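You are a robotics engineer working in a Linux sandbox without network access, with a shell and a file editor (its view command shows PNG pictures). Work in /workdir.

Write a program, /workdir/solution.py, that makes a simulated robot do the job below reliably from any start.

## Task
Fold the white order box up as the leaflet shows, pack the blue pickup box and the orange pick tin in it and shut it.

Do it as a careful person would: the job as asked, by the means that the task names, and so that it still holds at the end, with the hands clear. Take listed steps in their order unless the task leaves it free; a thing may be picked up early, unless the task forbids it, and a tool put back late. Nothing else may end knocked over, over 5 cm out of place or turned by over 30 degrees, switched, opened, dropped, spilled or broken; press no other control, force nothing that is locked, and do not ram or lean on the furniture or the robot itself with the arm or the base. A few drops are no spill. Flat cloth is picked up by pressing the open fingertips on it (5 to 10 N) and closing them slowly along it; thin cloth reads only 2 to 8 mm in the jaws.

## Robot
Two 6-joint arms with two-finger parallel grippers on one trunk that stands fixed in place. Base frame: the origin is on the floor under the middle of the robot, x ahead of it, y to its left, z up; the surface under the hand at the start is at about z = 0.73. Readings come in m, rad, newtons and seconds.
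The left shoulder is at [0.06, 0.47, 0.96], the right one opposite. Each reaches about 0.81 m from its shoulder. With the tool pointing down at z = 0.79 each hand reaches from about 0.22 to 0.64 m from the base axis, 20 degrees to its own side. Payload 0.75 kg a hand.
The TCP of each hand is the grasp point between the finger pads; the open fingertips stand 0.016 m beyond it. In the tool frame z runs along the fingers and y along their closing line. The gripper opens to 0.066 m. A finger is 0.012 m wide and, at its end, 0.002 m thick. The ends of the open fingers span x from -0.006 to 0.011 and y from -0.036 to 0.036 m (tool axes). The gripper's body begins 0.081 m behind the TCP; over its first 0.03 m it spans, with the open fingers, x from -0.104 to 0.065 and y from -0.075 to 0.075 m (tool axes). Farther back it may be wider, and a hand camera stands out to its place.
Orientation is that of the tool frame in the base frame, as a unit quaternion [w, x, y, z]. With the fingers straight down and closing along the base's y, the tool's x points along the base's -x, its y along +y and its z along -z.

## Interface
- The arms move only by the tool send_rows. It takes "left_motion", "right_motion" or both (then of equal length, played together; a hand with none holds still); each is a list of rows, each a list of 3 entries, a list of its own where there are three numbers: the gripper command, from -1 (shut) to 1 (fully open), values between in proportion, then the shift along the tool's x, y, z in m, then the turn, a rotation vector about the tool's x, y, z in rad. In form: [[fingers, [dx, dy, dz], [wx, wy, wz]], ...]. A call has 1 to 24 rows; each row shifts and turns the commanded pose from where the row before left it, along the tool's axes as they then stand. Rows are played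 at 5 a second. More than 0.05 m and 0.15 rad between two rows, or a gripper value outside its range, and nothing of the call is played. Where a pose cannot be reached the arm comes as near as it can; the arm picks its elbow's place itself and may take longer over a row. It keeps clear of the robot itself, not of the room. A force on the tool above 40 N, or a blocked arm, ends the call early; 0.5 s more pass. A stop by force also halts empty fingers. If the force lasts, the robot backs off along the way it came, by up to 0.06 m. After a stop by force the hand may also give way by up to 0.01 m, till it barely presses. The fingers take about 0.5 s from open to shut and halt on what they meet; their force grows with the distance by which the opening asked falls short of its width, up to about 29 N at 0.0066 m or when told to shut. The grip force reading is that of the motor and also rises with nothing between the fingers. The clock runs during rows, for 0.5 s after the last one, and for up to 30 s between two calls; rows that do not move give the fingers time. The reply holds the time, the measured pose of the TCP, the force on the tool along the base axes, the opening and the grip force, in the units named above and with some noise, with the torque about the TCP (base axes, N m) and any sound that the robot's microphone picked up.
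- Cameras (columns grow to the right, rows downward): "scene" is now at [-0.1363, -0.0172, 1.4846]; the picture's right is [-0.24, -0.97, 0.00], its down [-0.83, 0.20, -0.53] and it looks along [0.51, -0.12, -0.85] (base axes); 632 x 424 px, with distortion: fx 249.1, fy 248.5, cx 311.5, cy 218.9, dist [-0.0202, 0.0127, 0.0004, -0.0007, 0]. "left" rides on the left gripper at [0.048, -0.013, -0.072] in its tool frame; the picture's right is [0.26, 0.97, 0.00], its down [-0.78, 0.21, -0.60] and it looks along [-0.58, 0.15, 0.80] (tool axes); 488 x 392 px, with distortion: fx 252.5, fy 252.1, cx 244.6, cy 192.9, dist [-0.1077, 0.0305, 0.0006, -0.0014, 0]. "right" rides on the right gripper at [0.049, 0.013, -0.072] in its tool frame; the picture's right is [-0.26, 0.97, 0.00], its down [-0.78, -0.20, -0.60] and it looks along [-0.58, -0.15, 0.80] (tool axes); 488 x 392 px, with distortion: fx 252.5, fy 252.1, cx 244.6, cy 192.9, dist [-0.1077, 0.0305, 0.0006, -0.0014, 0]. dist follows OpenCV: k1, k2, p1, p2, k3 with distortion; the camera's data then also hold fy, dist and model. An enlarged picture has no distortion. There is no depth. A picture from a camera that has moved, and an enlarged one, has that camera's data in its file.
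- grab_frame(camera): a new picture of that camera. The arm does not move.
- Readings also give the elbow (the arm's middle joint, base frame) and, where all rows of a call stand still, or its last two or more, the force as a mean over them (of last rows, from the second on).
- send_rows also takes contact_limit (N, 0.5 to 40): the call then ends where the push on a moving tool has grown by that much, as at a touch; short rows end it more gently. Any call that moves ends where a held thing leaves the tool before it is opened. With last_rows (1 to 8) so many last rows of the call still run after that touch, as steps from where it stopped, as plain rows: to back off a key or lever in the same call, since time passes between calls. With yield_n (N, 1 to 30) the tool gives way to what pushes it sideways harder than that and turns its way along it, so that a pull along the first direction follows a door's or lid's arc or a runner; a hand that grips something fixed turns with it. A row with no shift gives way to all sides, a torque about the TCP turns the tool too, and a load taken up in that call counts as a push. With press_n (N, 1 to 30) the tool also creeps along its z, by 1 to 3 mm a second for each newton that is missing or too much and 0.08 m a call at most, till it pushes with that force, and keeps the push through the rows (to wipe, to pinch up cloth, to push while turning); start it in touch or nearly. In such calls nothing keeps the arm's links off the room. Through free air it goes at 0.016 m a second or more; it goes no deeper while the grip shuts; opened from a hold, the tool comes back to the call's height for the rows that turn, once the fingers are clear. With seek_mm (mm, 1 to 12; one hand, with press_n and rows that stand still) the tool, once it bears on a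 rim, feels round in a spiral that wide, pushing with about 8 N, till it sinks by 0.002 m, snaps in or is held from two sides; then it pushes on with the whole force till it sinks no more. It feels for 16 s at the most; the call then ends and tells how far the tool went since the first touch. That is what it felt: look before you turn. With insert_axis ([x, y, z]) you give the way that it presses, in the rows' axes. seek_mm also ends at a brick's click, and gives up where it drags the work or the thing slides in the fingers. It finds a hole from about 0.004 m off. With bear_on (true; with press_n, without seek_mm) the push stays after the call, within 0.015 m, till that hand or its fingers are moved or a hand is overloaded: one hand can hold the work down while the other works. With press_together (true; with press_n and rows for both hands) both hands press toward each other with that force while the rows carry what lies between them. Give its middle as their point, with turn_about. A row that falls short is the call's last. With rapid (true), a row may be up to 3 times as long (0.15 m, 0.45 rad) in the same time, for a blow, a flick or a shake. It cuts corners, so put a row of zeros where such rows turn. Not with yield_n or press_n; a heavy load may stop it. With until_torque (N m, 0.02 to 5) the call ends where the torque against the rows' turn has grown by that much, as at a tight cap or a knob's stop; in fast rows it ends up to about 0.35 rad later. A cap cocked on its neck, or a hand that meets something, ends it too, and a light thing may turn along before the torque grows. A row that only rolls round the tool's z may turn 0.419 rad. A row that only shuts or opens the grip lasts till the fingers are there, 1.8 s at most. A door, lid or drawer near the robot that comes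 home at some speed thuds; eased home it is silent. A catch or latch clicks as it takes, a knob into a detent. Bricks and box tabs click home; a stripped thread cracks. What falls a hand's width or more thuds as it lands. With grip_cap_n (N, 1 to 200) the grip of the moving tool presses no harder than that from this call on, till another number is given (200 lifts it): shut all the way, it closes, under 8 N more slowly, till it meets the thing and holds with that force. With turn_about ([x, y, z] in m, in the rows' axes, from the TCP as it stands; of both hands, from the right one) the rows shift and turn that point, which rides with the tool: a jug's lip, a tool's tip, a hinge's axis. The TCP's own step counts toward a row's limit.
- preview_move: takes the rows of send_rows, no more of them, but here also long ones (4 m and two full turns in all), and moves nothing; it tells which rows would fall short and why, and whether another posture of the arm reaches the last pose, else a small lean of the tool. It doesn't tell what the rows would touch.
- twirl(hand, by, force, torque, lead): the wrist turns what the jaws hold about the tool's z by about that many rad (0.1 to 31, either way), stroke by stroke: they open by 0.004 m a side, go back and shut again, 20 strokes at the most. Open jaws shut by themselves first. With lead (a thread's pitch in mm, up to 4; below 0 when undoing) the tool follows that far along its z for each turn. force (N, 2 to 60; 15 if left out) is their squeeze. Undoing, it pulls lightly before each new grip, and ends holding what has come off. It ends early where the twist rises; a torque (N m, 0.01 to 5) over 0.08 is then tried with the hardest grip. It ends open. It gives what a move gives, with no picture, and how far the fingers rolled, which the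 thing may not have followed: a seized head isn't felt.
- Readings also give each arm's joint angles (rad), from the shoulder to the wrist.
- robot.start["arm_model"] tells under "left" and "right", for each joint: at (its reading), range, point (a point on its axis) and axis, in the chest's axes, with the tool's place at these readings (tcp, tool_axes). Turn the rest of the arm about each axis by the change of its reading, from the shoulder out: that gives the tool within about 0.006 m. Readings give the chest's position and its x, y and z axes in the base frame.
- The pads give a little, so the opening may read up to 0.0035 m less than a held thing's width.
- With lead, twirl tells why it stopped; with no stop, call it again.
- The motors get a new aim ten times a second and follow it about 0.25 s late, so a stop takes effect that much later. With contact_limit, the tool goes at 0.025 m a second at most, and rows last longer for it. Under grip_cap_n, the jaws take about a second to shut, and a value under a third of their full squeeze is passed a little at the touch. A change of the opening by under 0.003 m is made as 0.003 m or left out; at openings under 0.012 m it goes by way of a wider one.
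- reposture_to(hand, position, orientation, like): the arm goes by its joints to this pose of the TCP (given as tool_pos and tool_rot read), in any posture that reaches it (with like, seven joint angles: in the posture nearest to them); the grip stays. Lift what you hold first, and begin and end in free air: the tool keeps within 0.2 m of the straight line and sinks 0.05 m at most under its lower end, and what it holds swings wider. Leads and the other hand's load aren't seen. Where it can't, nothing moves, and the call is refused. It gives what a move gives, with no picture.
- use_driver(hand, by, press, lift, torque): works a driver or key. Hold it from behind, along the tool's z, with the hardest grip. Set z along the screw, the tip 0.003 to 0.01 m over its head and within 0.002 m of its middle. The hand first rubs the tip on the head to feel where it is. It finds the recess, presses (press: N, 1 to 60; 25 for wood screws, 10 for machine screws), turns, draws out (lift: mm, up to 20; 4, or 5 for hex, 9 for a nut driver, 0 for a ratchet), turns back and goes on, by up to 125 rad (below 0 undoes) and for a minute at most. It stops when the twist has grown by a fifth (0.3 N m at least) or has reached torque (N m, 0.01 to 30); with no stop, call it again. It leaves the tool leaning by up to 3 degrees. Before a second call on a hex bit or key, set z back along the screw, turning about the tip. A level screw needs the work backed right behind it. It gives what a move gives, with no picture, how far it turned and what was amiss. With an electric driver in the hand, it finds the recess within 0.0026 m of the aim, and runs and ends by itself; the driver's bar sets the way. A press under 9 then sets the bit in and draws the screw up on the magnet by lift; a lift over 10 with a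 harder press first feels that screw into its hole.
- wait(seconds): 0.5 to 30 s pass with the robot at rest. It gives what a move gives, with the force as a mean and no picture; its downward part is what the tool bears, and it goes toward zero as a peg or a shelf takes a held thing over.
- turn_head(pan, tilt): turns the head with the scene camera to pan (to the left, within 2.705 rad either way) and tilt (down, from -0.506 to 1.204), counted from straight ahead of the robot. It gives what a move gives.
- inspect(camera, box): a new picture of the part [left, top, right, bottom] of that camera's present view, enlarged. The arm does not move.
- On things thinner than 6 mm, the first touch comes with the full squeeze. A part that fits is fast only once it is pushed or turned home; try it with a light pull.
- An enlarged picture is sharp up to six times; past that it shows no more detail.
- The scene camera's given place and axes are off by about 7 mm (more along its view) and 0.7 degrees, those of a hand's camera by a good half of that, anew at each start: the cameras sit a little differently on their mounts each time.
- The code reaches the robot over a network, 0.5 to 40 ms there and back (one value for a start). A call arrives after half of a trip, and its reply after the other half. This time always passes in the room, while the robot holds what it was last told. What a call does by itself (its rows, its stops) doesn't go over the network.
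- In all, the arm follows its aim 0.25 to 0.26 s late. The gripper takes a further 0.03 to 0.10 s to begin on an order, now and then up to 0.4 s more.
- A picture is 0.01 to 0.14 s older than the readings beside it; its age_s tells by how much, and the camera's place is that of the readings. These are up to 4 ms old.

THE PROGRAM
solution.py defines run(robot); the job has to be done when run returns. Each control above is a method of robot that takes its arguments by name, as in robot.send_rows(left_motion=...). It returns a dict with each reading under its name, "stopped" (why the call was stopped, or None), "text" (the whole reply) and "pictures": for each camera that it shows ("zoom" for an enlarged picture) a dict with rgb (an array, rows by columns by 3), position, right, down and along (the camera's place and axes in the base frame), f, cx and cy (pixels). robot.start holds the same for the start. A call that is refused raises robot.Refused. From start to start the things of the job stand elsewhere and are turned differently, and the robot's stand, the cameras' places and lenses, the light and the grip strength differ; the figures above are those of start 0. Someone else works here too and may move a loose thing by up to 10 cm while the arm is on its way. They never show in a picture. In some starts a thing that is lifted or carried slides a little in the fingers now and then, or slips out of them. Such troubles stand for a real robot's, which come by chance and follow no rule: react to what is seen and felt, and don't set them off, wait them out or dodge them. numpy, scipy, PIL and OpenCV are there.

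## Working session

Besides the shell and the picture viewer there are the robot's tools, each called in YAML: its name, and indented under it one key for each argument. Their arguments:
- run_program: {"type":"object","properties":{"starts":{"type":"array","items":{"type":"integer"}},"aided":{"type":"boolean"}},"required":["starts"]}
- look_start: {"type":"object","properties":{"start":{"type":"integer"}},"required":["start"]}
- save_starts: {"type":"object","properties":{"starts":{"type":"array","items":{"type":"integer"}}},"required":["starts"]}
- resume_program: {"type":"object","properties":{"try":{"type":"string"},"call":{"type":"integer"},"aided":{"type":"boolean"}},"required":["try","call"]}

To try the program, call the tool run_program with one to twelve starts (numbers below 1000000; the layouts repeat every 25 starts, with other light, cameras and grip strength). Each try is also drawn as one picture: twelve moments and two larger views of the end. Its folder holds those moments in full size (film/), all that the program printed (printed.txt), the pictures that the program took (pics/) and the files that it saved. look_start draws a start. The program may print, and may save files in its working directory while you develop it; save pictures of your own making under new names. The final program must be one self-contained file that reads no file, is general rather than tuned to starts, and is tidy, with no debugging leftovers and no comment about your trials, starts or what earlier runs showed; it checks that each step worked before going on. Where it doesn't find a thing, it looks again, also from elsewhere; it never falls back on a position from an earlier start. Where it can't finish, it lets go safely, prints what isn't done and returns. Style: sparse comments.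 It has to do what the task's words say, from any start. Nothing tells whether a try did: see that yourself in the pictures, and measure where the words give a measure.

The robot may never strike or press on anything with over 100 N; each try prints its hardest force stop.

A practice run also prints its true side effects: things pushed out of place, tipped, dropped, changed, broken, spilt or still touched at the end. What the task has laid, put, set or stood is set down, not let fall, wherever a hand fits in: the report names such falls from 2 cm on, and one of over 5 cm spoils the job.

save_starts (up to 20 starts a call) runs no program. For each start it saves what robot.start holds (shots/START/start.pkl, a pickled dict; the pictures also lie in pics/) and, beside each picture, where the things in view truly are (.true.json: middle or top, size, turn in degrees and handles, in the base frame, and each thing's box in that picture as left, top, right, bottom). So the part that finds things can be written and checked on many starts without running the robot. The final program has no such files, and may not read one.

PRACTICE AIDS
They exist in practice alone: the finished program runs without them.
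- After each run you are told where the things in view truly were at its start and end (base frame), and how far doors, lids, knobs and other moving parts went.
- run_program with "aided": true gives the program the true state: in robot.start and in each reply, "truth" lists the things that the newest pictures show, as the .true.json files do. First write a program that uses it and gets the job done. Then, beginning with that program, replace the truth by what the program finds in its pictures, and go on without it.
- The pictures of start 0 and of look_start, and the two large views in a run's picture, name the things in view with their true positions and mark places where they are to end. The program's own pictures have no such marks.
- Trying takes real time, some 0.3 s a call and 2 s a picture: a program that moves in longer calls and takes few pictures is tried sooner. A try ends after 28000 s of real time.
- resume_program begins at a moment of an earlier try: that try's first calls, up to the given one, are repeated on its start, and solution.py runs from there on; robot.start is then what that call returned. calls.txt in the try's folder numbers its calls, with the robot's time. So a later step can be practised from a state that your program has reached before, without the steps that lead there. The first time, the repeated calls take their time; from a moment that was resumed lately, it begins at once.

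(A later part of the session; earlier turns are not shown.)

View /workdir/v/all.png

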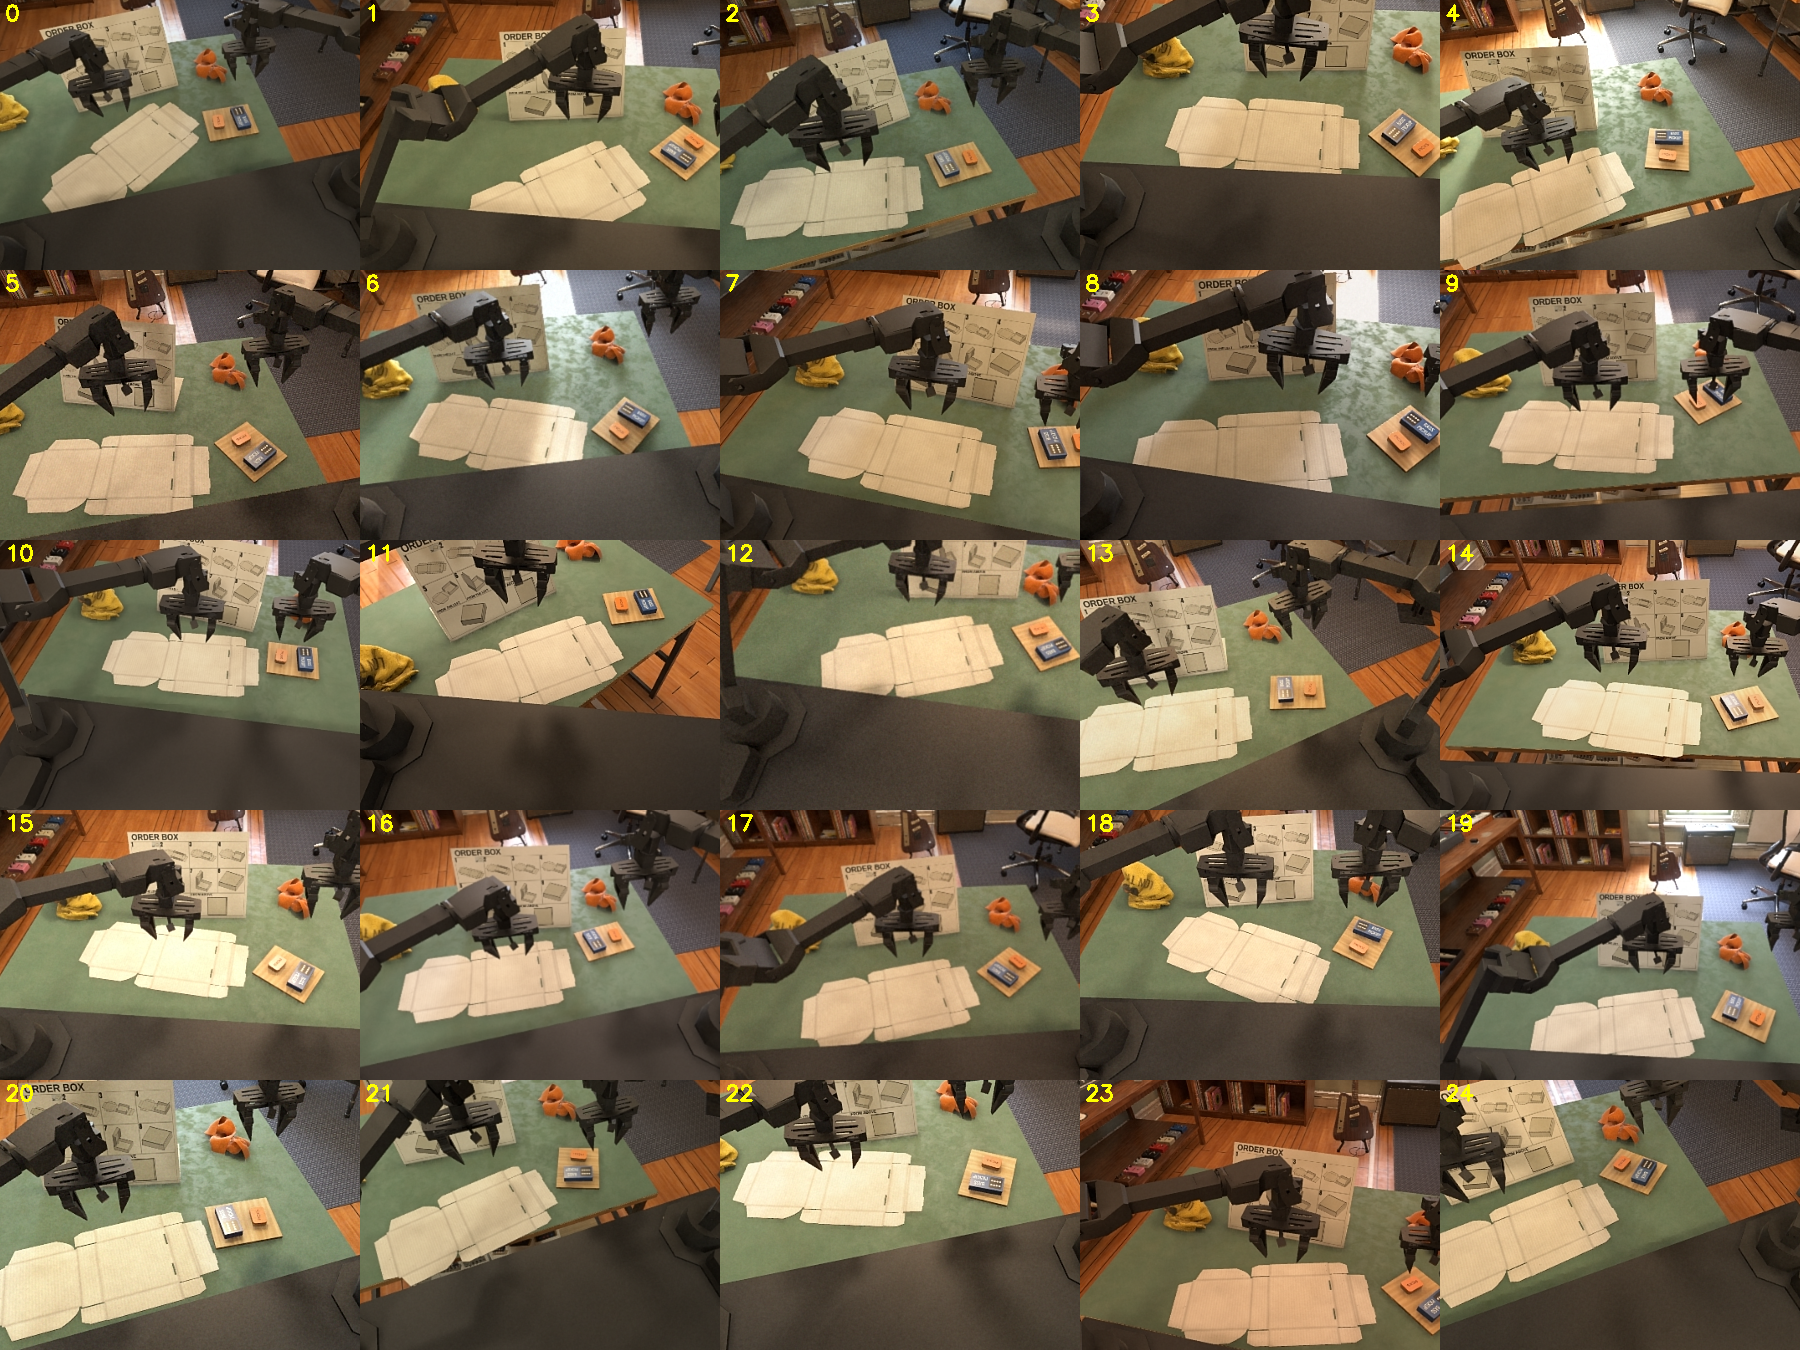

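View /workdir/v/s0.png

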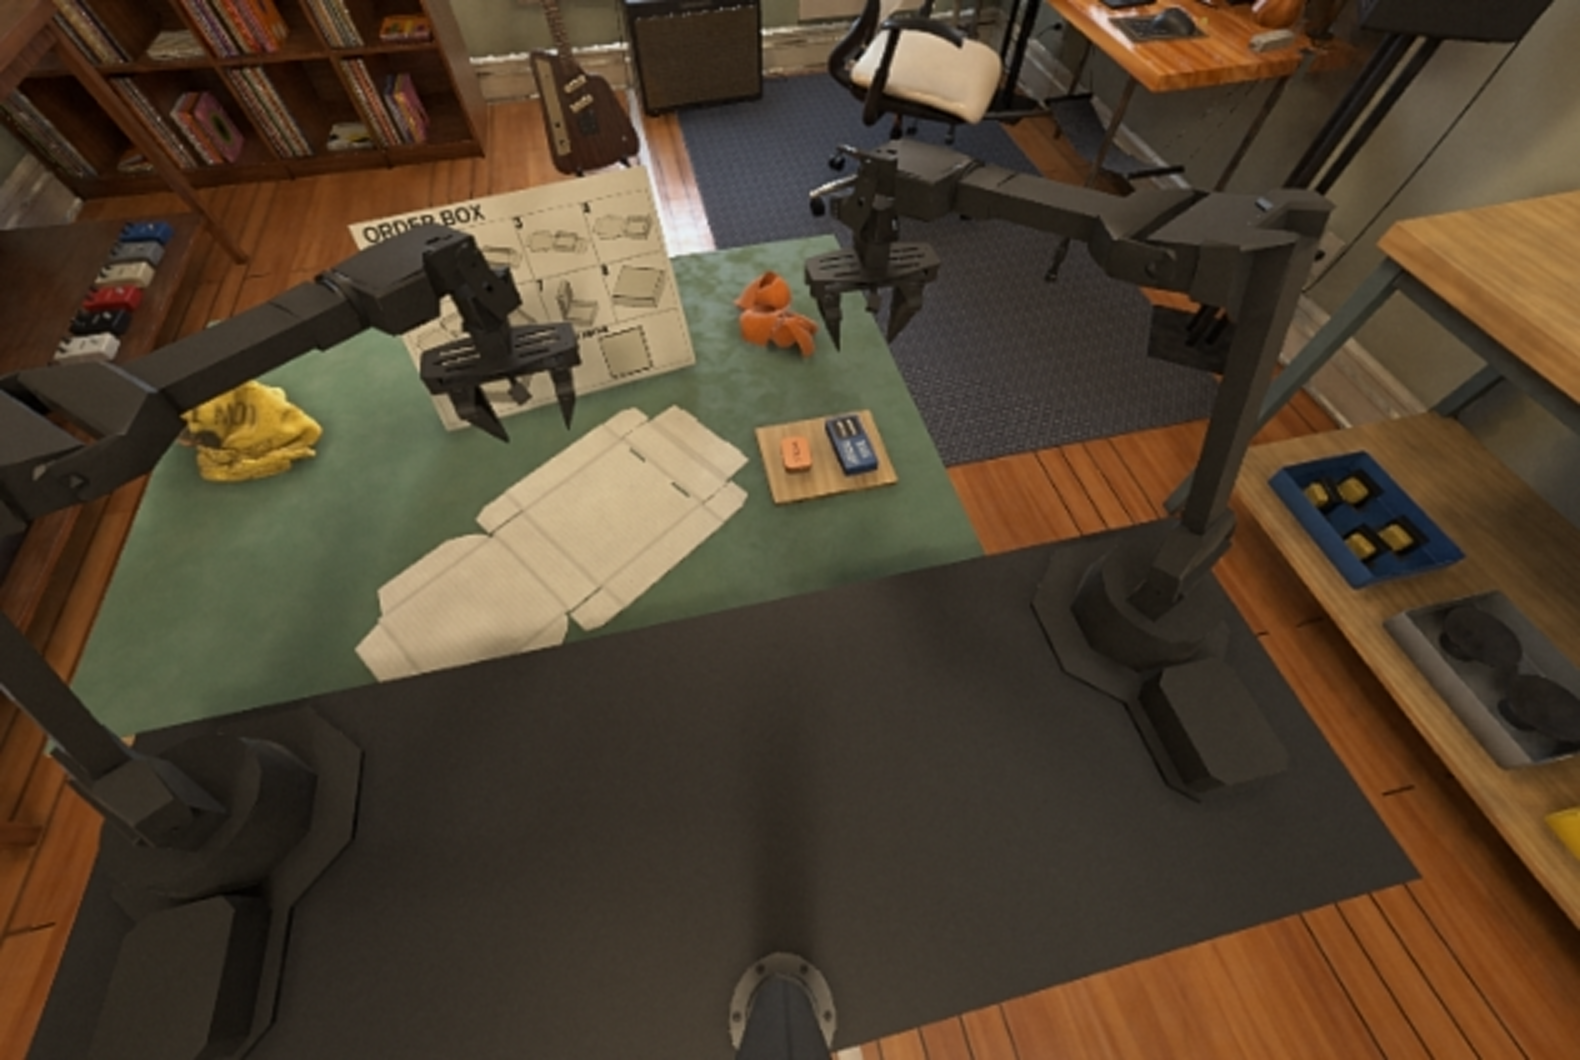

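View /workdir/v/l0.png

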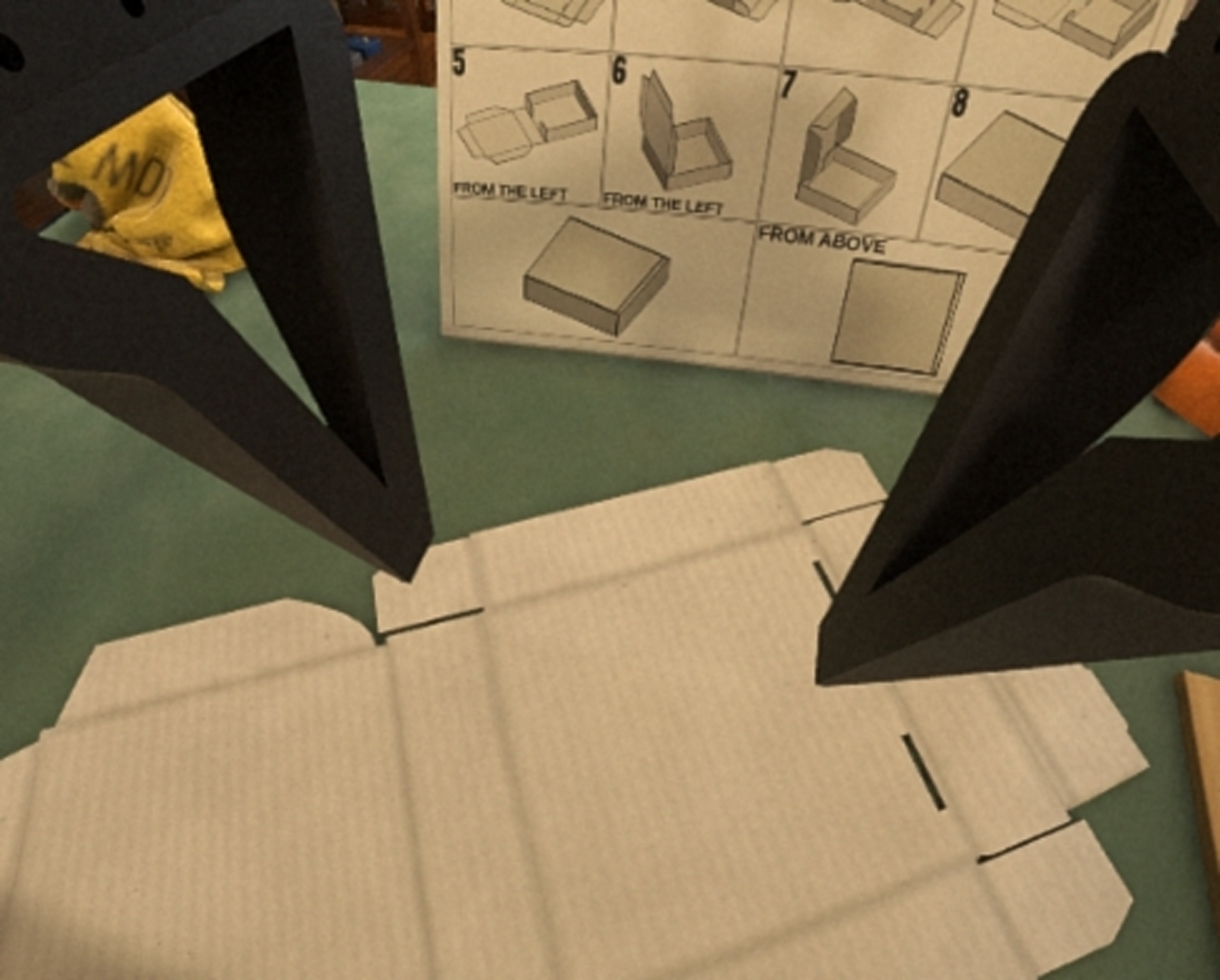

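run_program:
  starts: [10]
  aided: true

```text
start 10: the program ran to its end; ended at 4 s after 4 calls; force stops 0; side effects: none; picture: runs/003_start10/film.png
truly, at the start (base frame, m): white order box middle [0.447, 0.113, 0.731], turned 2.0 degrees; blue pickup box middle [0.499, -0.257, 0.749], turned -179.0 degrees; white order box inside top [0.447, 0.115, 0.733], turned 2.0 degrees; orange pick tin middle [0.501, -0.17, 0.747], turned 173.0 degrees; white order box left side middle [0.33, 0.109, 0.731], turned to 0.0 degrees (shut 90.0, open 0.0); white order box inner wall middle [0.453, -0.065, 0.731], turned to 0.0 degrees (shut 90.0, open 0.0); order board middle [0.5, -0.215, 0.734], turned 178.0 degrees; white order box wall top middle [0.452, -0.037, 0.731], turned to -0.0 degrees (shut 90.0, open 0.0); white order box left front ear middle [0.335, -0.013, 0.731], turned to -0.0 degrees (shut 90.0, open 0.0); white order box left back ear middle [0.326, 0.23, 0.731], turned to 0.0 degrees (shut 90.0, open 0.0); white order box front wall middle [0.451, -0.009, 0.731], turned to -0.0 degrees (shut 90.0, open 0.0); white order box back wall middle [0.443, 0.235, 0.731], turned to -0.0 degrees (shut 90.0, open 0.0); white order box right front ear middle [0.568, -0.005, 0.731], turned to -0.0 degrees (shut 90.0, open 0.0); white order box left lid wing middle [0.332, 0.351, 0.731], turned to 0.0 degrees (shut 90.0, open 0.0); white order box right side middle [0.564, 0.117, 0.731], turned to 0.0 degrees (shut 90.0, open 0.0); white order box lid middle [0.438, 0.351, 0.731], turned to 0.0 degrees (shut 90.0, open 0.0)
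truly, at the end (base frame, m): white order box middle [0.447, 0.113, 0.731], turned 2.0 degrees; blue pickup box middle [0.499, -0.257, 0.749], turned -179.0 degrees; white order box inside top [0.447, 0.115, 0.733], turned 2.0 degrees; orange pick tin middle [0.501, -0.17, 0.747], turned 173.0 degrees; white order box inner wall middle [0.453, -0.065, 0.731], turned to 0.0 degrees (shut 90.0, open 0.0); order board middle [0.5, -0.215, 0.734], turned 178.0 degrees; white order box wall top middle [0.452, -0.037, 0.731], turned to -0.0 degrees (shut 90.0, open 0.0); white order box left front ear middle [0.335, -0.013, 0.731], turned to -0.0 degrees (shut 90.0, open 0.0); white order box front wall middle [0.451, -0.009, 0.731], turned to -0.0 degrees (shut 90.0, open 0.0); white order box left lid wing middle [0.332, 0.351, 0.731], turned to 0.0 degrees (shut 90.0, open 0.0); white order box lid flap middle [0.434, 0.463, 0.731], turned to 0.0 degrees (shut 90.0, open 0.0); white order box lid middle [0.438, 0.351, 0.731], turned to 0.0 degrees (shut 90.0, open 0.0); white order box right front ear middle [0.568, -0.005, 0.731], turned to -0.0 degrees (shut 90.0, open 0.0); white order box left back ear middle [0.326, 0.23, 0.731], turned to 0.0 degrees (shut 90.0, open 0.0); white order box left side middle [0.33, 0.109, 0.731], turned to 0.0 degrees (shut 90.0, open 0.0); white order box back wall middle [0.443, 0.235, 0.731], turned to -0.0 degrees (shut 90.0, open 0.0)
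truly, parts that move: white order box left side turns from 90 (shut) to 0 (open) degrees: 0 at the start, 0 to 0 on the way, 0 at the end; white order box inner wall turns from 90 (shut) to 0 (open) degrees: 0 at the start, 0 to 0 on the way, 0 at the end; white order box wall top turns from 90 (shut) to 0 (open) degrees: -0 at the start, -0 to -0 on the way, -0 at the end; white order box left front ear turns from 90 (shut) to 0 (open) degrees: -0 at the start, -0 to -0 on the way, -0 at the end; white order box left back ear turns from 90 (shut) to 0 (open) degrees: 0 at the start, 0 to 0 on the way, 0 at the end; white order box front wall turns from 90 (shut) to 0 (open) degrees: -0 at the start, -0 to -0 on the way, -0 at the end; white order box back wall turns from 90 (shut) to 0 (open) degrees: -0 at the start, -0 to -0 on the way, -0 at the end; white order box right front ear turns from 90 (shut) to 0 (open) degrees: -0 at the start, -0 to -0 on the way, -0 at the end
['Refused', 'start']
time_s: 2.2
left_tool_pos: [0.2574, 0.4343, 0.9949]
left_tool_rot: [-0.005, 0.0, 1.0, 0.002]
left_wrist_force: [4.9, -2.0, 2.3]
left_torque: [-0.06, -0.08, 0.09]
left_opening: 0.066
left_grasp_force: 0.1
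left_joint angles: [0.18, -0.501, 0.0, 2.262, 0.0, 1.391, 0.18]
left_elbow: [-0.03, 0.4862, 1.2519]
right_tool_pos: [0.3891, -0.1483, 0.97]
right_tool_rot: [-0.009, -0.002, 1.0, -0.008]
right_wrist_force: [-0.5, 0.1, -0.5]
right_torque: [-0.04, -0.03, -0.03]
right_opening: 0.066
right_grasp_force: 0.1
right_joint angles: [0.773, 0.386, 0.0, 1.337, 0.002, 1.442, 0.77]
right_elbow: [0.1801, -0.3531, 1.2152]
left joints allow a turn about the tool's z of: [3.142, -2.793]
chest position: [-0.0001, 0.0002, 0.96]
chest axes: [[1.0, 0.0, 0.0], [0.0, 1.0, 0.0], [0.0, 0.0, 1.0]]
head pan, tilt: [0.133, 1.042] dict_keys(['stopped', 'text', 'time_s', 'left_tool_pos', 'left_tool_rot', 'left_wrist_force', 'left_torque', 'left_opening', 'left_grasp_force', 'left_joint angles', 'left_elbow', 'right_tool_pos', 'right_tool_rot', 'right_wrist_force', 'right_torque', 'right_opening', 'right_grasp_force', 'right_joint angles', 'right_elbow', "left joints allow a turn about the tool's z of", 'chest position', 'chest axes', 'head pan, tilt', 'truth', 'pictures']) dict_keys([])
time_s: 3.4
left_tool_pos: [0.2569, 0.4345, 0.9946]
left_tool_rot: [-0.006, 0.001, 1.0, 0.002]
left_wrist_force: [7.3, -2.5, 2.3]
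left_torque: [-0.06, -0.09, 0.11]
left_opening: 0.066
left_grasp_force: 0.0
left_joint angles: [0.18, -0.501, 0.0, 2.264, 0.0, 1.391, 0.176]
left_elbow: [-0.0309, 0.4859, 1.2521]
right_tool_pos: [0.3891, -0.1484, 0.97]
right_tool_rot: [-0.009, -0.002, 1.0, -0.008]
right_wrist_force: [-1.2, 0.1, -0.6]
right_torque: [-0.04, -0.06, -0.04]
right_opening: 0.066
right_grasp_force: 0.1
right_joint angles: [0.773, 0.386, 0.0, 1.337, 0.002, 1.442, 0.77]
right_elbow: [0.1801, -0.3531, 1.2152]
chest position: [-0.0001, 0.0002, 0.96]
chest axes: [[1.0, 0.0, 0.0], [0.0, 1.0, 0.0], [0.0, 0.0, 1.0]]
head pan, tilt: [0.201, 0.7] dict_keys([])
3.22 times; it has an f, cx and cy of its own {'position': array([-0.1177,  0.0182,  1.5108]), 'right': array([ 0.1999, -0.9798,  0.    ]), 'down': array([-0.6315, -0.1289, -0.7646]), 'along': array([ 0.7492,  0.1529, -0.6445]), 'f': 814.8, 'cx': 304.2, 'cy': 288.3, 'age_s': 0.035, 'rgb': (421, 632, 3)}
```

```bash
cd /workdir; ls -R runs | head -50; cat runs/003_start10/calls.txt
```

```text
runs:
003_start10

runs/003_start10:
calls.txt
film
film.png
pics
printed.txt
solution.py

runs/003_start10/film:
00_0s.png
01_0s.png
02_0s.png
03_3s.png
04_3s.png
05_3s.png
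06_3s.png
07_3s.png
08_3s.png
09_4s.png
10_4s.png
11_4s.png

runs/003_start10/pics:
000_left.json
000_left.png
000_right.json
000_right.png
000_scene.json
000_scene.png
003_scene.json
003_scene.png
004_zoom.json
004_zoom.png
1 2.2 s send_rows
2 3.4 s turn_head
3 3.5 s grab_frame
4 3.5 s inspect
```

View /workdir/runs/003_start10/pics/004_zoom.png

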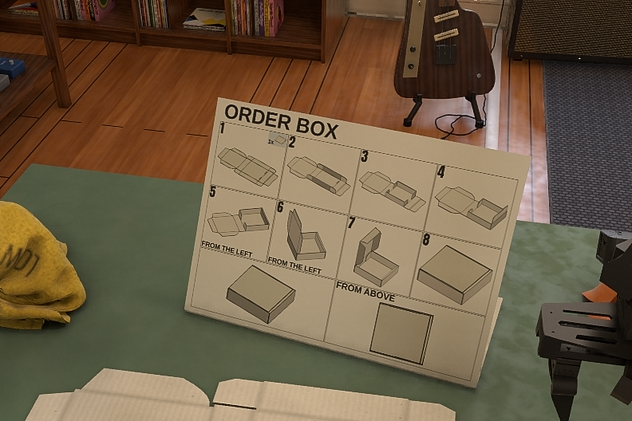

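View /workdir/runs/003_start10/film.png

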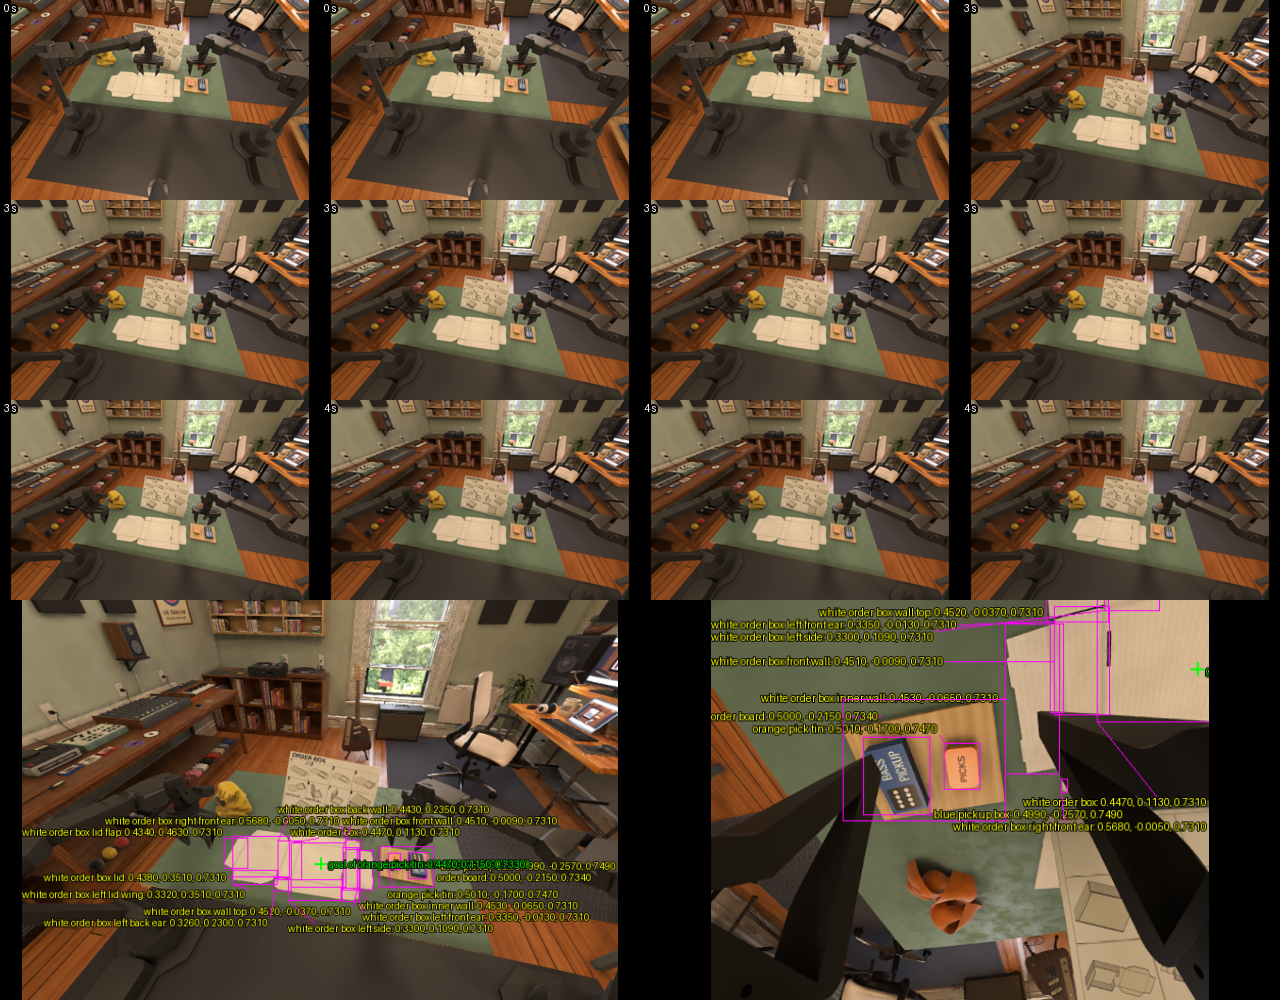

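```bash
cd /workdir; cat > solution.py <<'E'
import numpy as np, cv2, json
def run(robot):
    r=robot.send_rows(left_motion=[[1,[-0.0,-0.001,-0.012],[0,-0.07,0]]]*8,right_motion=[[1,[0.0,-0.02,0],[0,0,0]]]*8)
    r=robot.grab_frame(camera='left')
    print(r['text'])
    for box in ([130,100,370,290],[130,190,370,380]):
        r=robot.inspect(camera='left',box=box)
    r=robot.send_rows(left_motion=[[1,[0.0,0.04,0],[0,0.07,0]]]*8)
    r=robot.turn_head(pan=0.2,tilt=0.7)
    r=robot.grab_frame(camera='scene')
    for box in ([285,155,345,195],[335,160,395,200],[280,180,340,225],[330,188,390,235]):
        r=robot.inspect(camera='scene',box=box)
    r=robot.turn_head(pan=0.2,tilt=0.95)
    r=robot.grab_frame(camera='scene')
    r=robot.inspect(camera='scene',box=[200,160,420,300])
    for t in r['truth']: print(t)
E
```

```text
(no output)
```

run_program:
  starts: [10]
  aided: true

```text
start 10: the program ran to its end; ended at 7 s after 14 calls; force stops 0; side effects: none; picture: runs/004_start10/film.png
truly, at the start (base frame, m): white order box middle [0.447, 0.113, 0.731], turned 2.0 degrees; blue pickup box middle [0.499, -0.257, 0.749], turned -179.0 degrees; white order box inside top [0.447, 0.115, 0.733], turned 2.0 degrees; orange pick tin middle [0.501, -0.17, 0.747], turned 173.0 degrees; white order box left side middle [0.33, 0.109, 0.731], turned to 0.0 degrees (shut 90.0, open 0.0); white order box inner wall middle [0.453, -0.065, 0.731], turned to 0.0 degrees (shut 90.0, open 0.0); order board middle [0.5, -0.215, 0.734], turned 178.0 degrees; white order box wall top middle [0.452, -0.037, 0.731], turned to -0.0 degrees (shut 90.0, open 0.0); white order box left front ear middle [0.335, -0.013, 0.731], turned to -0.0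 degrees (shut 90.0, open 0.0); white order box left back ear middle [0.326, 0.23, 0.731], turned to 0.0 degrees (shut 90.0, open 0.0); white order box front wall middle [0.451, -0.009, 0.731], turned to -0.0 degrees (shut 90.0, open 0.0); white order box back wall middle [0.443, 0.235, 0.731], turned to -0.0 degrees (shut 90.0, open 0.0); white order box right front ear middle [0.568, -0.005, 0.731], turned to -0.0 degrees (shut 90.0, open 0.0); white order box left lid wing middle [0.332, 0.351, 0.731], turned to 0.0 degrees (shut 90.0, open 0.0); white order box right side middle [0.564, 0.117, 0.731], turned to 0.0 degrees (shut 90.0, open 0.0); white order box lid middle [0.438, 0.351, 0.731], turned to 0.0 degrees (shut 90.0, open 0.0)
truly, at the end (base frame, m): white order box middle [0.447, 0.113, 0.731], turned 2.0 degrees; blue pickup box middle [0.499, -0.257, 0.749], turned -179.0 degrees; white order box inside top [0.447, 0.115, 0.733], turned 2.0 degrees; orange pick tin middle [0.501, -0.17, 0.747], turned 173.0 degrees; order board middle [0.5, -0.215, 0.734], turned 178.0 degrees; white order box inner wall middle [0.453, -0.065, 0.731], turned to 0.0 degrees (shut 90.0, open 0.0); white order box left lid wing middle [0.332, 0.351, 0.731], turned to 0.0 degrees (shut 90.0, open 0.0); white order box wall top middle [0.452, -0.037, 0.731], turned to -0.0 degrees (shut 90.0, open 0.0); white order box lid flap middle [0.434, 0.463, 0.731], turned to 0.0 degrees (shut 90.0, open 0.0); white order box left front ear middle [0.335, -0.013, 0.731], turned to -0.0 degrees (shut 90.0, open 0.0); white order box lid middle [0.438, 0.351, 0.731], turned to 0.0 degrees (shut 90.0, open 0.0); white order box front wall middle [0.451, -0.009, 0.731], turned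 to -0.0 degrees (shut 90.0, open 0.0); white order box left back ear middle [0.326, 0.23, 0.731], turned to 0.0 degrees (shut 90.0, open 0.0); white order box back wall middle [0.443, 0.235, 0.731], turned to -0.0 degrees (shut 90.0, open 0.0); white order box right front ear middle [0.568, -0.005, 0.731], turned to -0.0 degrees (shut 90.0, open 0.0); white order box right lid wing middle [0.545, 0.358, 0.731], turned to 0.0 degrees (shut 90.0, open 0.0)
truly, parts that move: white order box left side turns from 90 (shut) to 0 (open) degrees: 0 at the start, 0 to 0 on the way, 0 at the end; white order box inner wall turns from 90 (shut) to 0 (open) degrees: 0 at the start, 0 to 0 on the way, 0 at the end; white order box wall top turns from 90 (shut) to 0 (open) degrees: -0 at the start, -0 to -0 on the way, -0 at the end; white order box left front ear turns from 90 (shut) to 0 (open) degrees: -0 at the start, -0 to -0 on the way, -0 at the end; white order box left back ear turns from 90 (shut) to 0 (open) degrees: 0 at the start, 0 to 0 on the way, 0 at the end; white order box front wall turns from 90 (shut) to 0 (open) degrees: -0 at the start, -0 to -0 on the way, -0 at the end; white order box back wall turns from 90 (shut) to 0 (open) degrees: -0 at the start, -0 to -0 on the way, -0 at the end; white order box right front ear turns from 90 (shut) to 0 (open) degrees: -0 at the start, -0 to -0 on the way, -0 at the end
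 0, 'foot_top_z': [0.739, 0.756]}
{'name': 'order board', 'centre': [0.5, -0.215, 0.734], 'size': [0.15, 0.19, 0.009], 'yaw': 178.0, 'tilt': 0, 'foot_top_z': [0.73, 0.739]}
{'name': 'white order box inner wall', 'centre': [0.453, -0.065, 0.731], 'handles': [[0.454, -0.081, 0.731]], 'moves': 'turns', 'axis': [-1.0, -0.04, 0.0], 'pivot': [0.453, -0.04, 0.731], 'now': 0.0, 'shut_open': [90.0, 0.0]}
{'name': 'white order box left lid wing', 'centre': [0.332, 0.351, 0.731], 'handles': [[0.317, 0.362, 0.731]], 'moves': 'turns', 'axis': [-0.04, 1.0, 0.0], 'pivot': [0.352, 0.348, 0.731], 'now': 0.0, 'shut_open': [90.0, 0.0]}
{'name': 'white order box wall top', 'centre': [0.452, -0.037, 0.731], 'moves': 'turns', 'axis': [-1.0, -0.04, 0.0], 'pivot': [0.452, -0.033, 0.731], 'now': -0.0, 'shut_open': [90.0, 0.0]}
{'name': 'white order box lid flap', 'centre': [0.434, 0.463, 0.731], 'handles': [[0.434, 0.477, 0.731]], 'moves': 'turns', 'axis': [1.0, 0.04, 0.0], 'pivot': [0.435, 0.443, 0.731], 'now': 0.0, 'shut_open': [90.0, 0.0]}
{'name': 'white order box left front ear', 'centre': [0.335, -0.013, 0.731], 'handles': [[0.346, -0.036, 0.731]], 'moves': 'turns', 'axis': [-1.0, -0.04, 0.0], 'pivot': [0.333, 0.016, 0.731], 'now': -0.0, 'shut_open': [90.0, 0.0]}
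{'name': 'white order box lid', 'centre': [0.438, 0.351, 0.731], 'moves': 'turns', 'axis': [1.0, 0.04, 0.0], 'pivot': [0.442, 0.26, 0.731], 'now': 0.0, 'shut_open': [90.0, 0.0]}
{'name': 'white order box front wall', 'centre': [0.451, -0.009, 0.731], 'moves': 'turns', 'axis': [-1.0, -0.04, 0.0], 'pivot': [0.451, 0.017, 0.731], 'now': -0.0, 'shut_open': [90.0, 0.0]}
{'name': 'white order box left back ear', 'centre': [0.326, 0.23, 0.731], 'handles': [[0.336, 0.252, 0.731]], 'moves': 'turns', 'axis': [1.0, 0.04, 0.0], 'pivot': [0.327, 0.202, 0.731], 'now': 0.0, 'shut_open': [90.0, 0.0]}
{'name': 'white order box back wall', 'centre': [0.443, 0.235, 0.731], 'moves': 'turns', 'axis': [1.0, 0.04, 0.0], 'pivot': [0.444, 0.21, 0.731], 'now': -0.0, 'shut_open': [90.0, 0.0]}
{'name': 'white order box right front ear', 'centre': [0.568, -0.005, 0.731], 'handles': [[0.564, -0.028, 0.731]], 'moves': 'turns', 'axis': [-1.0, -0.04, 0.0], 'pivot': [0.568, 0.024, 0.731], 'now': -0.0, 'shut_open': [90.0, 0.0]}
{'name': 'white order box right lid wing', 'centre': [0.545, 0.358, 0.731], 'handles': [[0.559, 0.37, 0.731]], 'moves': 'turns', 'axis': [0.04, -1.0, 0.0], 'pivot': [0.525, 0.354, 0.731], 'now': 0.0, 'shut_open': [90.0, 0.0]}
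```

```bash
cd /workdir; ls runs/004_start10/pics/*.png; python3 -c "
import cv2,glob,numpy as np
f=sorted(glob.glob('runs/004_start10/pics/*zoom.png'))
ims=[cv2.resize(cv2.imread(x),(800,600),interpolation=cv2.INTER_CUBIC) for x in f]
cv2.imwrite('v/a.png',np.vstack([np.hstack(ims[2:4]),np.hstack(ims[4:6])]))
cv2.imwrite('v/b.png',np.hstack(ims[0:2]))
"
```

```text
runs/004_start10/pics/000_left.png
runs/004_start10/pics/000_right.png
runs/004_start10/pics/000_scene.png
runs/004_start10/pics/002_left.png
runs/004_start10/pics/003_zoom.png
runs/004_start10/pics/004_zoom.png
runs/004_start10/pics/008_scene.png
runs/004_start10/pics/009_zoom.png
runs/004_start10/pics/010_zoom.png
runs/004_start10/pics/011_zoom.png
runs/004_start10/pics/012_zoom.png
runs/004_start10/pics/014_scene.png
runs/004_start10/pics/015_zoom.png
```

View /workdir/v/a.png

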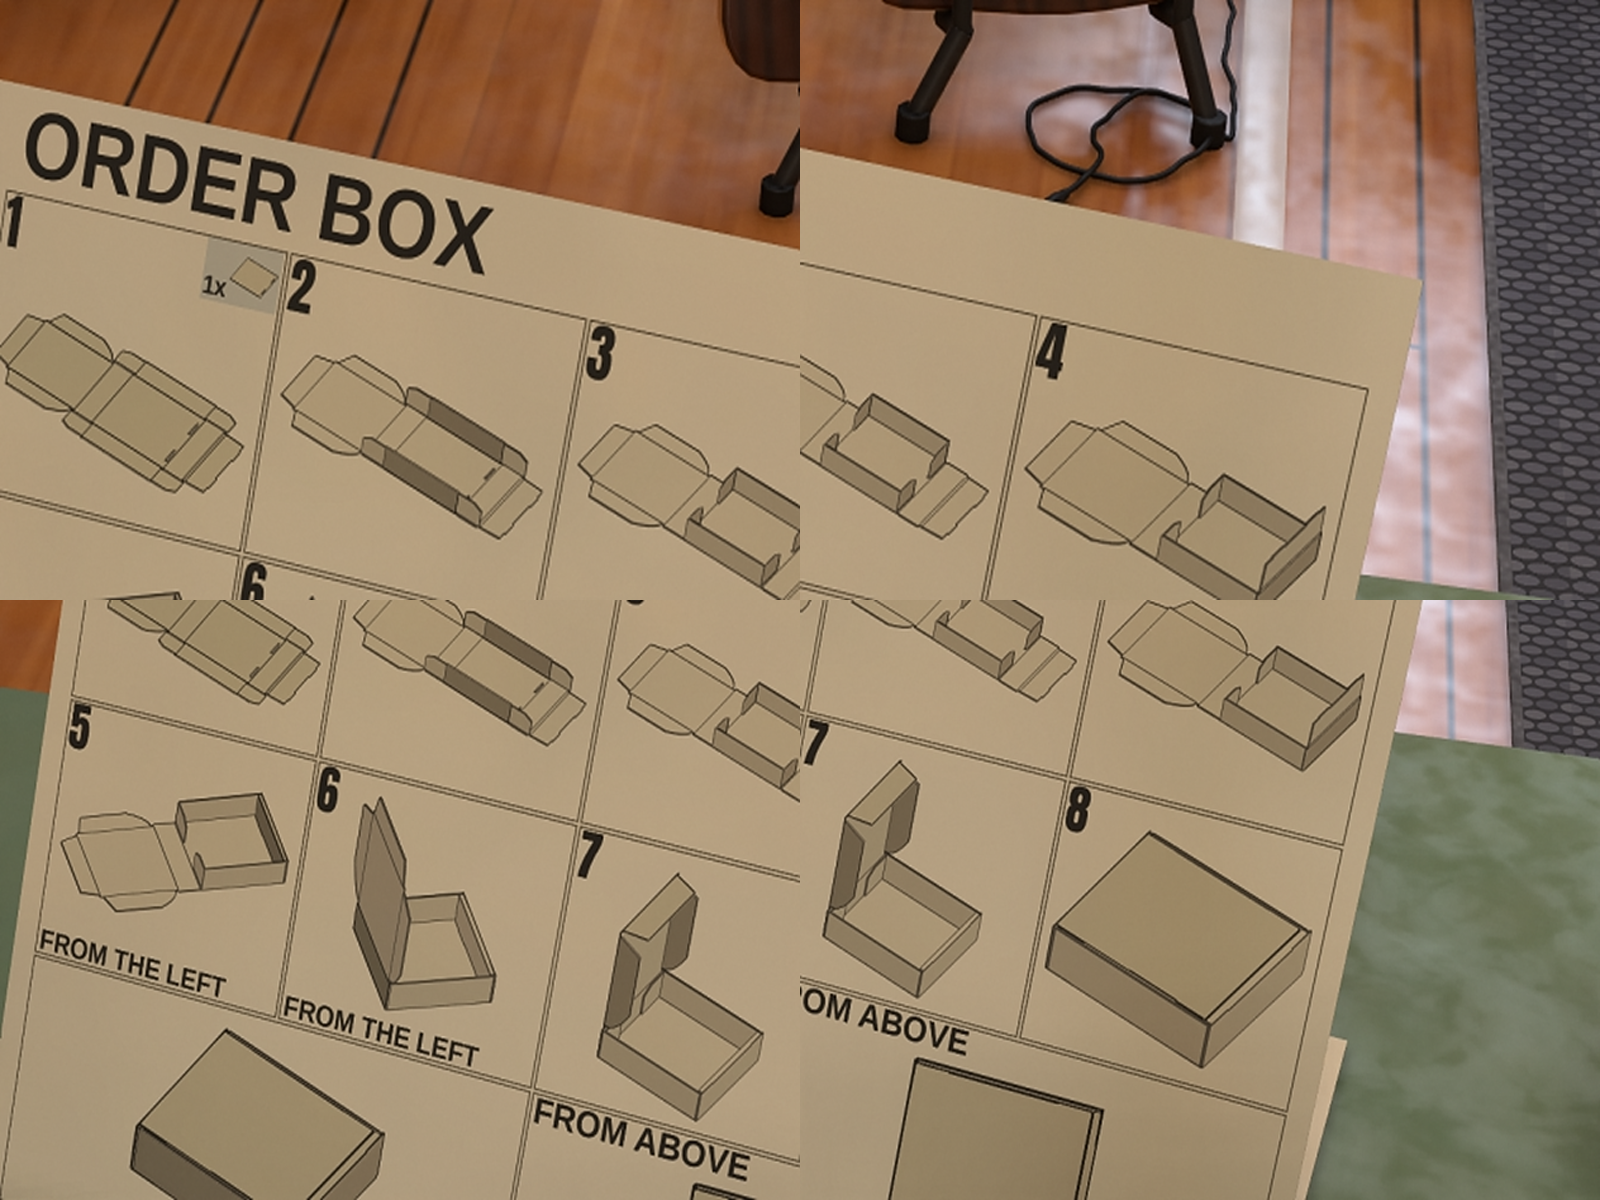

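View /workdir/v/b.png

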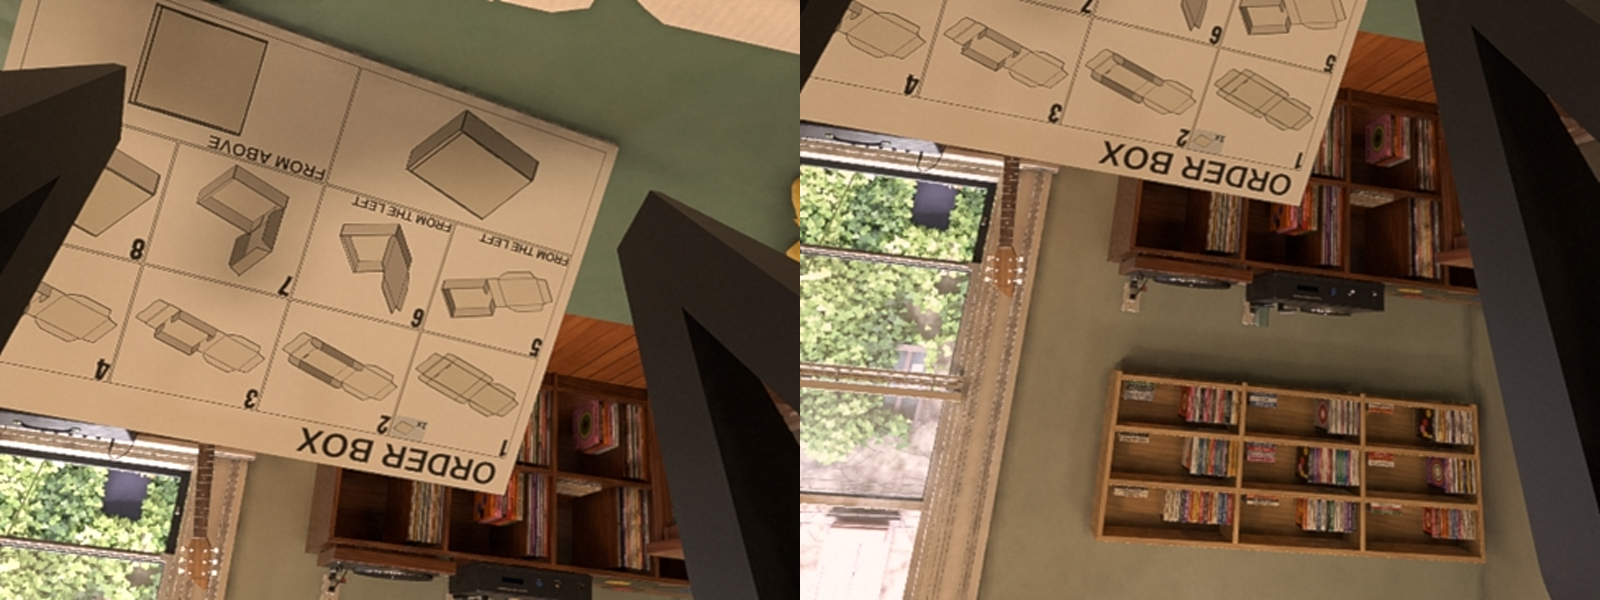

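```bash
cd /workdir; python3 -c "
import json, numpy as np
from collections import defaultdict
acc=defaultdict(list)
for s in range(25):
  T={}
  for c in ['scene','left','right']:
    for x in json.load(open(f'shots/{s}/pics/000_{c}.true.json'))['things']: T[x['name']]=x
  b=T['white order box inside']; c=np.array(b['top']); 
  l=np.array(T['white order box back wall']['centre'])-np.array(T['white order box front wall']['centre'])
  a=np.arctan2(-l[0],l[1])
  R=np.array([[np.cos(a),-np.sin(a),0],[np.sin(a),np.cos(a),0],[0,0,1]])
  for n,x in T.items():
    if 'pivot' in x:
      acc[n].append(np.r_[(np.array(x['centre'])-c)@R,(np.array(x['pivot'])-c)@R, (np.array(x.get('handles',[c])[0])-c)@R])
  print(s, np.round(np.degrees(a),1), c[:2], np.round((np.array(T['order board']['centre'])-c)@R,3)[:2], round(T['order board']['yaw']-np.degrees(a)))
np.set_printoptions(precision=1,suppress=True,linewidth=200)
for n,v in acc.items(): print(n[16:],len(v),np.mean(v,0)*1000)
"
cat > rect.py <<'E'
import json,cv2,numpy as np,sys
def load(p):
    j=json.load(open(p.replace('.png','.json'))); j['rgb']=cv2.imread(p)[...,::-1]; return j
def project(pic,P):
    d=np.asarray(P,float)-np.array(pic['position'])
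    z=d@np.array(pic['along']); x=d@np.array(pic['right'])/z; y=d@np.array(pic['down'])/z
    if 'dist' in pic:
        k1,k2,p1,p2,k3=pic['dist']; r2=x*x+y*y; g=1+k1*r2+k2*r2*r2+k3*r2**3
        x,y=x*g+2*p1*x*y+p2*(r2+2*x*x), y*g+p1*(r2+2*y*y)+2*p2*x*y
    return np.stack([pic['f']*x+pic['cx'],pic.get('fy',pic['f'])*y+pic['cy']],-1)
def rect(pic,c,a,z=0.733,res=0.0004,ur=(-0.17,0.17),vr=(-0.23,0.39)):
    u=np.arange(ur[1],ur[0],-res); v=np.arange(vr[1],vr[0],-res)
    U,V=np.meshgrid(u,v,indexing='ij')
    P=np.stack([c[0]+U*np.cos(a)-V*np.sin(a),c[1]+U*np.sin(a)+V*np.cos(a),U*0+z],-1)
    m=project(pic,P).astype(np.float32)
    return cv2.remap(np.ascontiguousarray(pic['rgb']),m[...,0],m[...,1],cv2.INTER_CUBIC)
if __name__=='__main__':
    cv2.imwrite('v/a.png',rect(load('runs/004_start10/pics/015_zoom.png'),(0.447,0.115),np.radians(2.1))[...,::-1])
E
python3 rect.py
```

```text
0 34.1 [0.429 0.11 ] [-0.167 -0.288] 145
1 32.9 [0.329 0.039] [-0.042 -0.376] 13
2 -11.1 [0.448 0.054] [ 0.082 -0.338] 13
3 -2.8 [0.342 0.04 ] [ 0.021 -0.35 ] -42Traceback (most recent call last):
  File "<string>", line 16, in <module>
    print(s, np.round(np.degrees(a),1), c[:2], np.round((np.array(T['order board']['centre'])-c)@R,3)[:2], round(T['order board']['yaw']-np.degrees(a)))
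                                                                  ~^^^^^^^^^^^^^^^
KeyError: 'order board'
```

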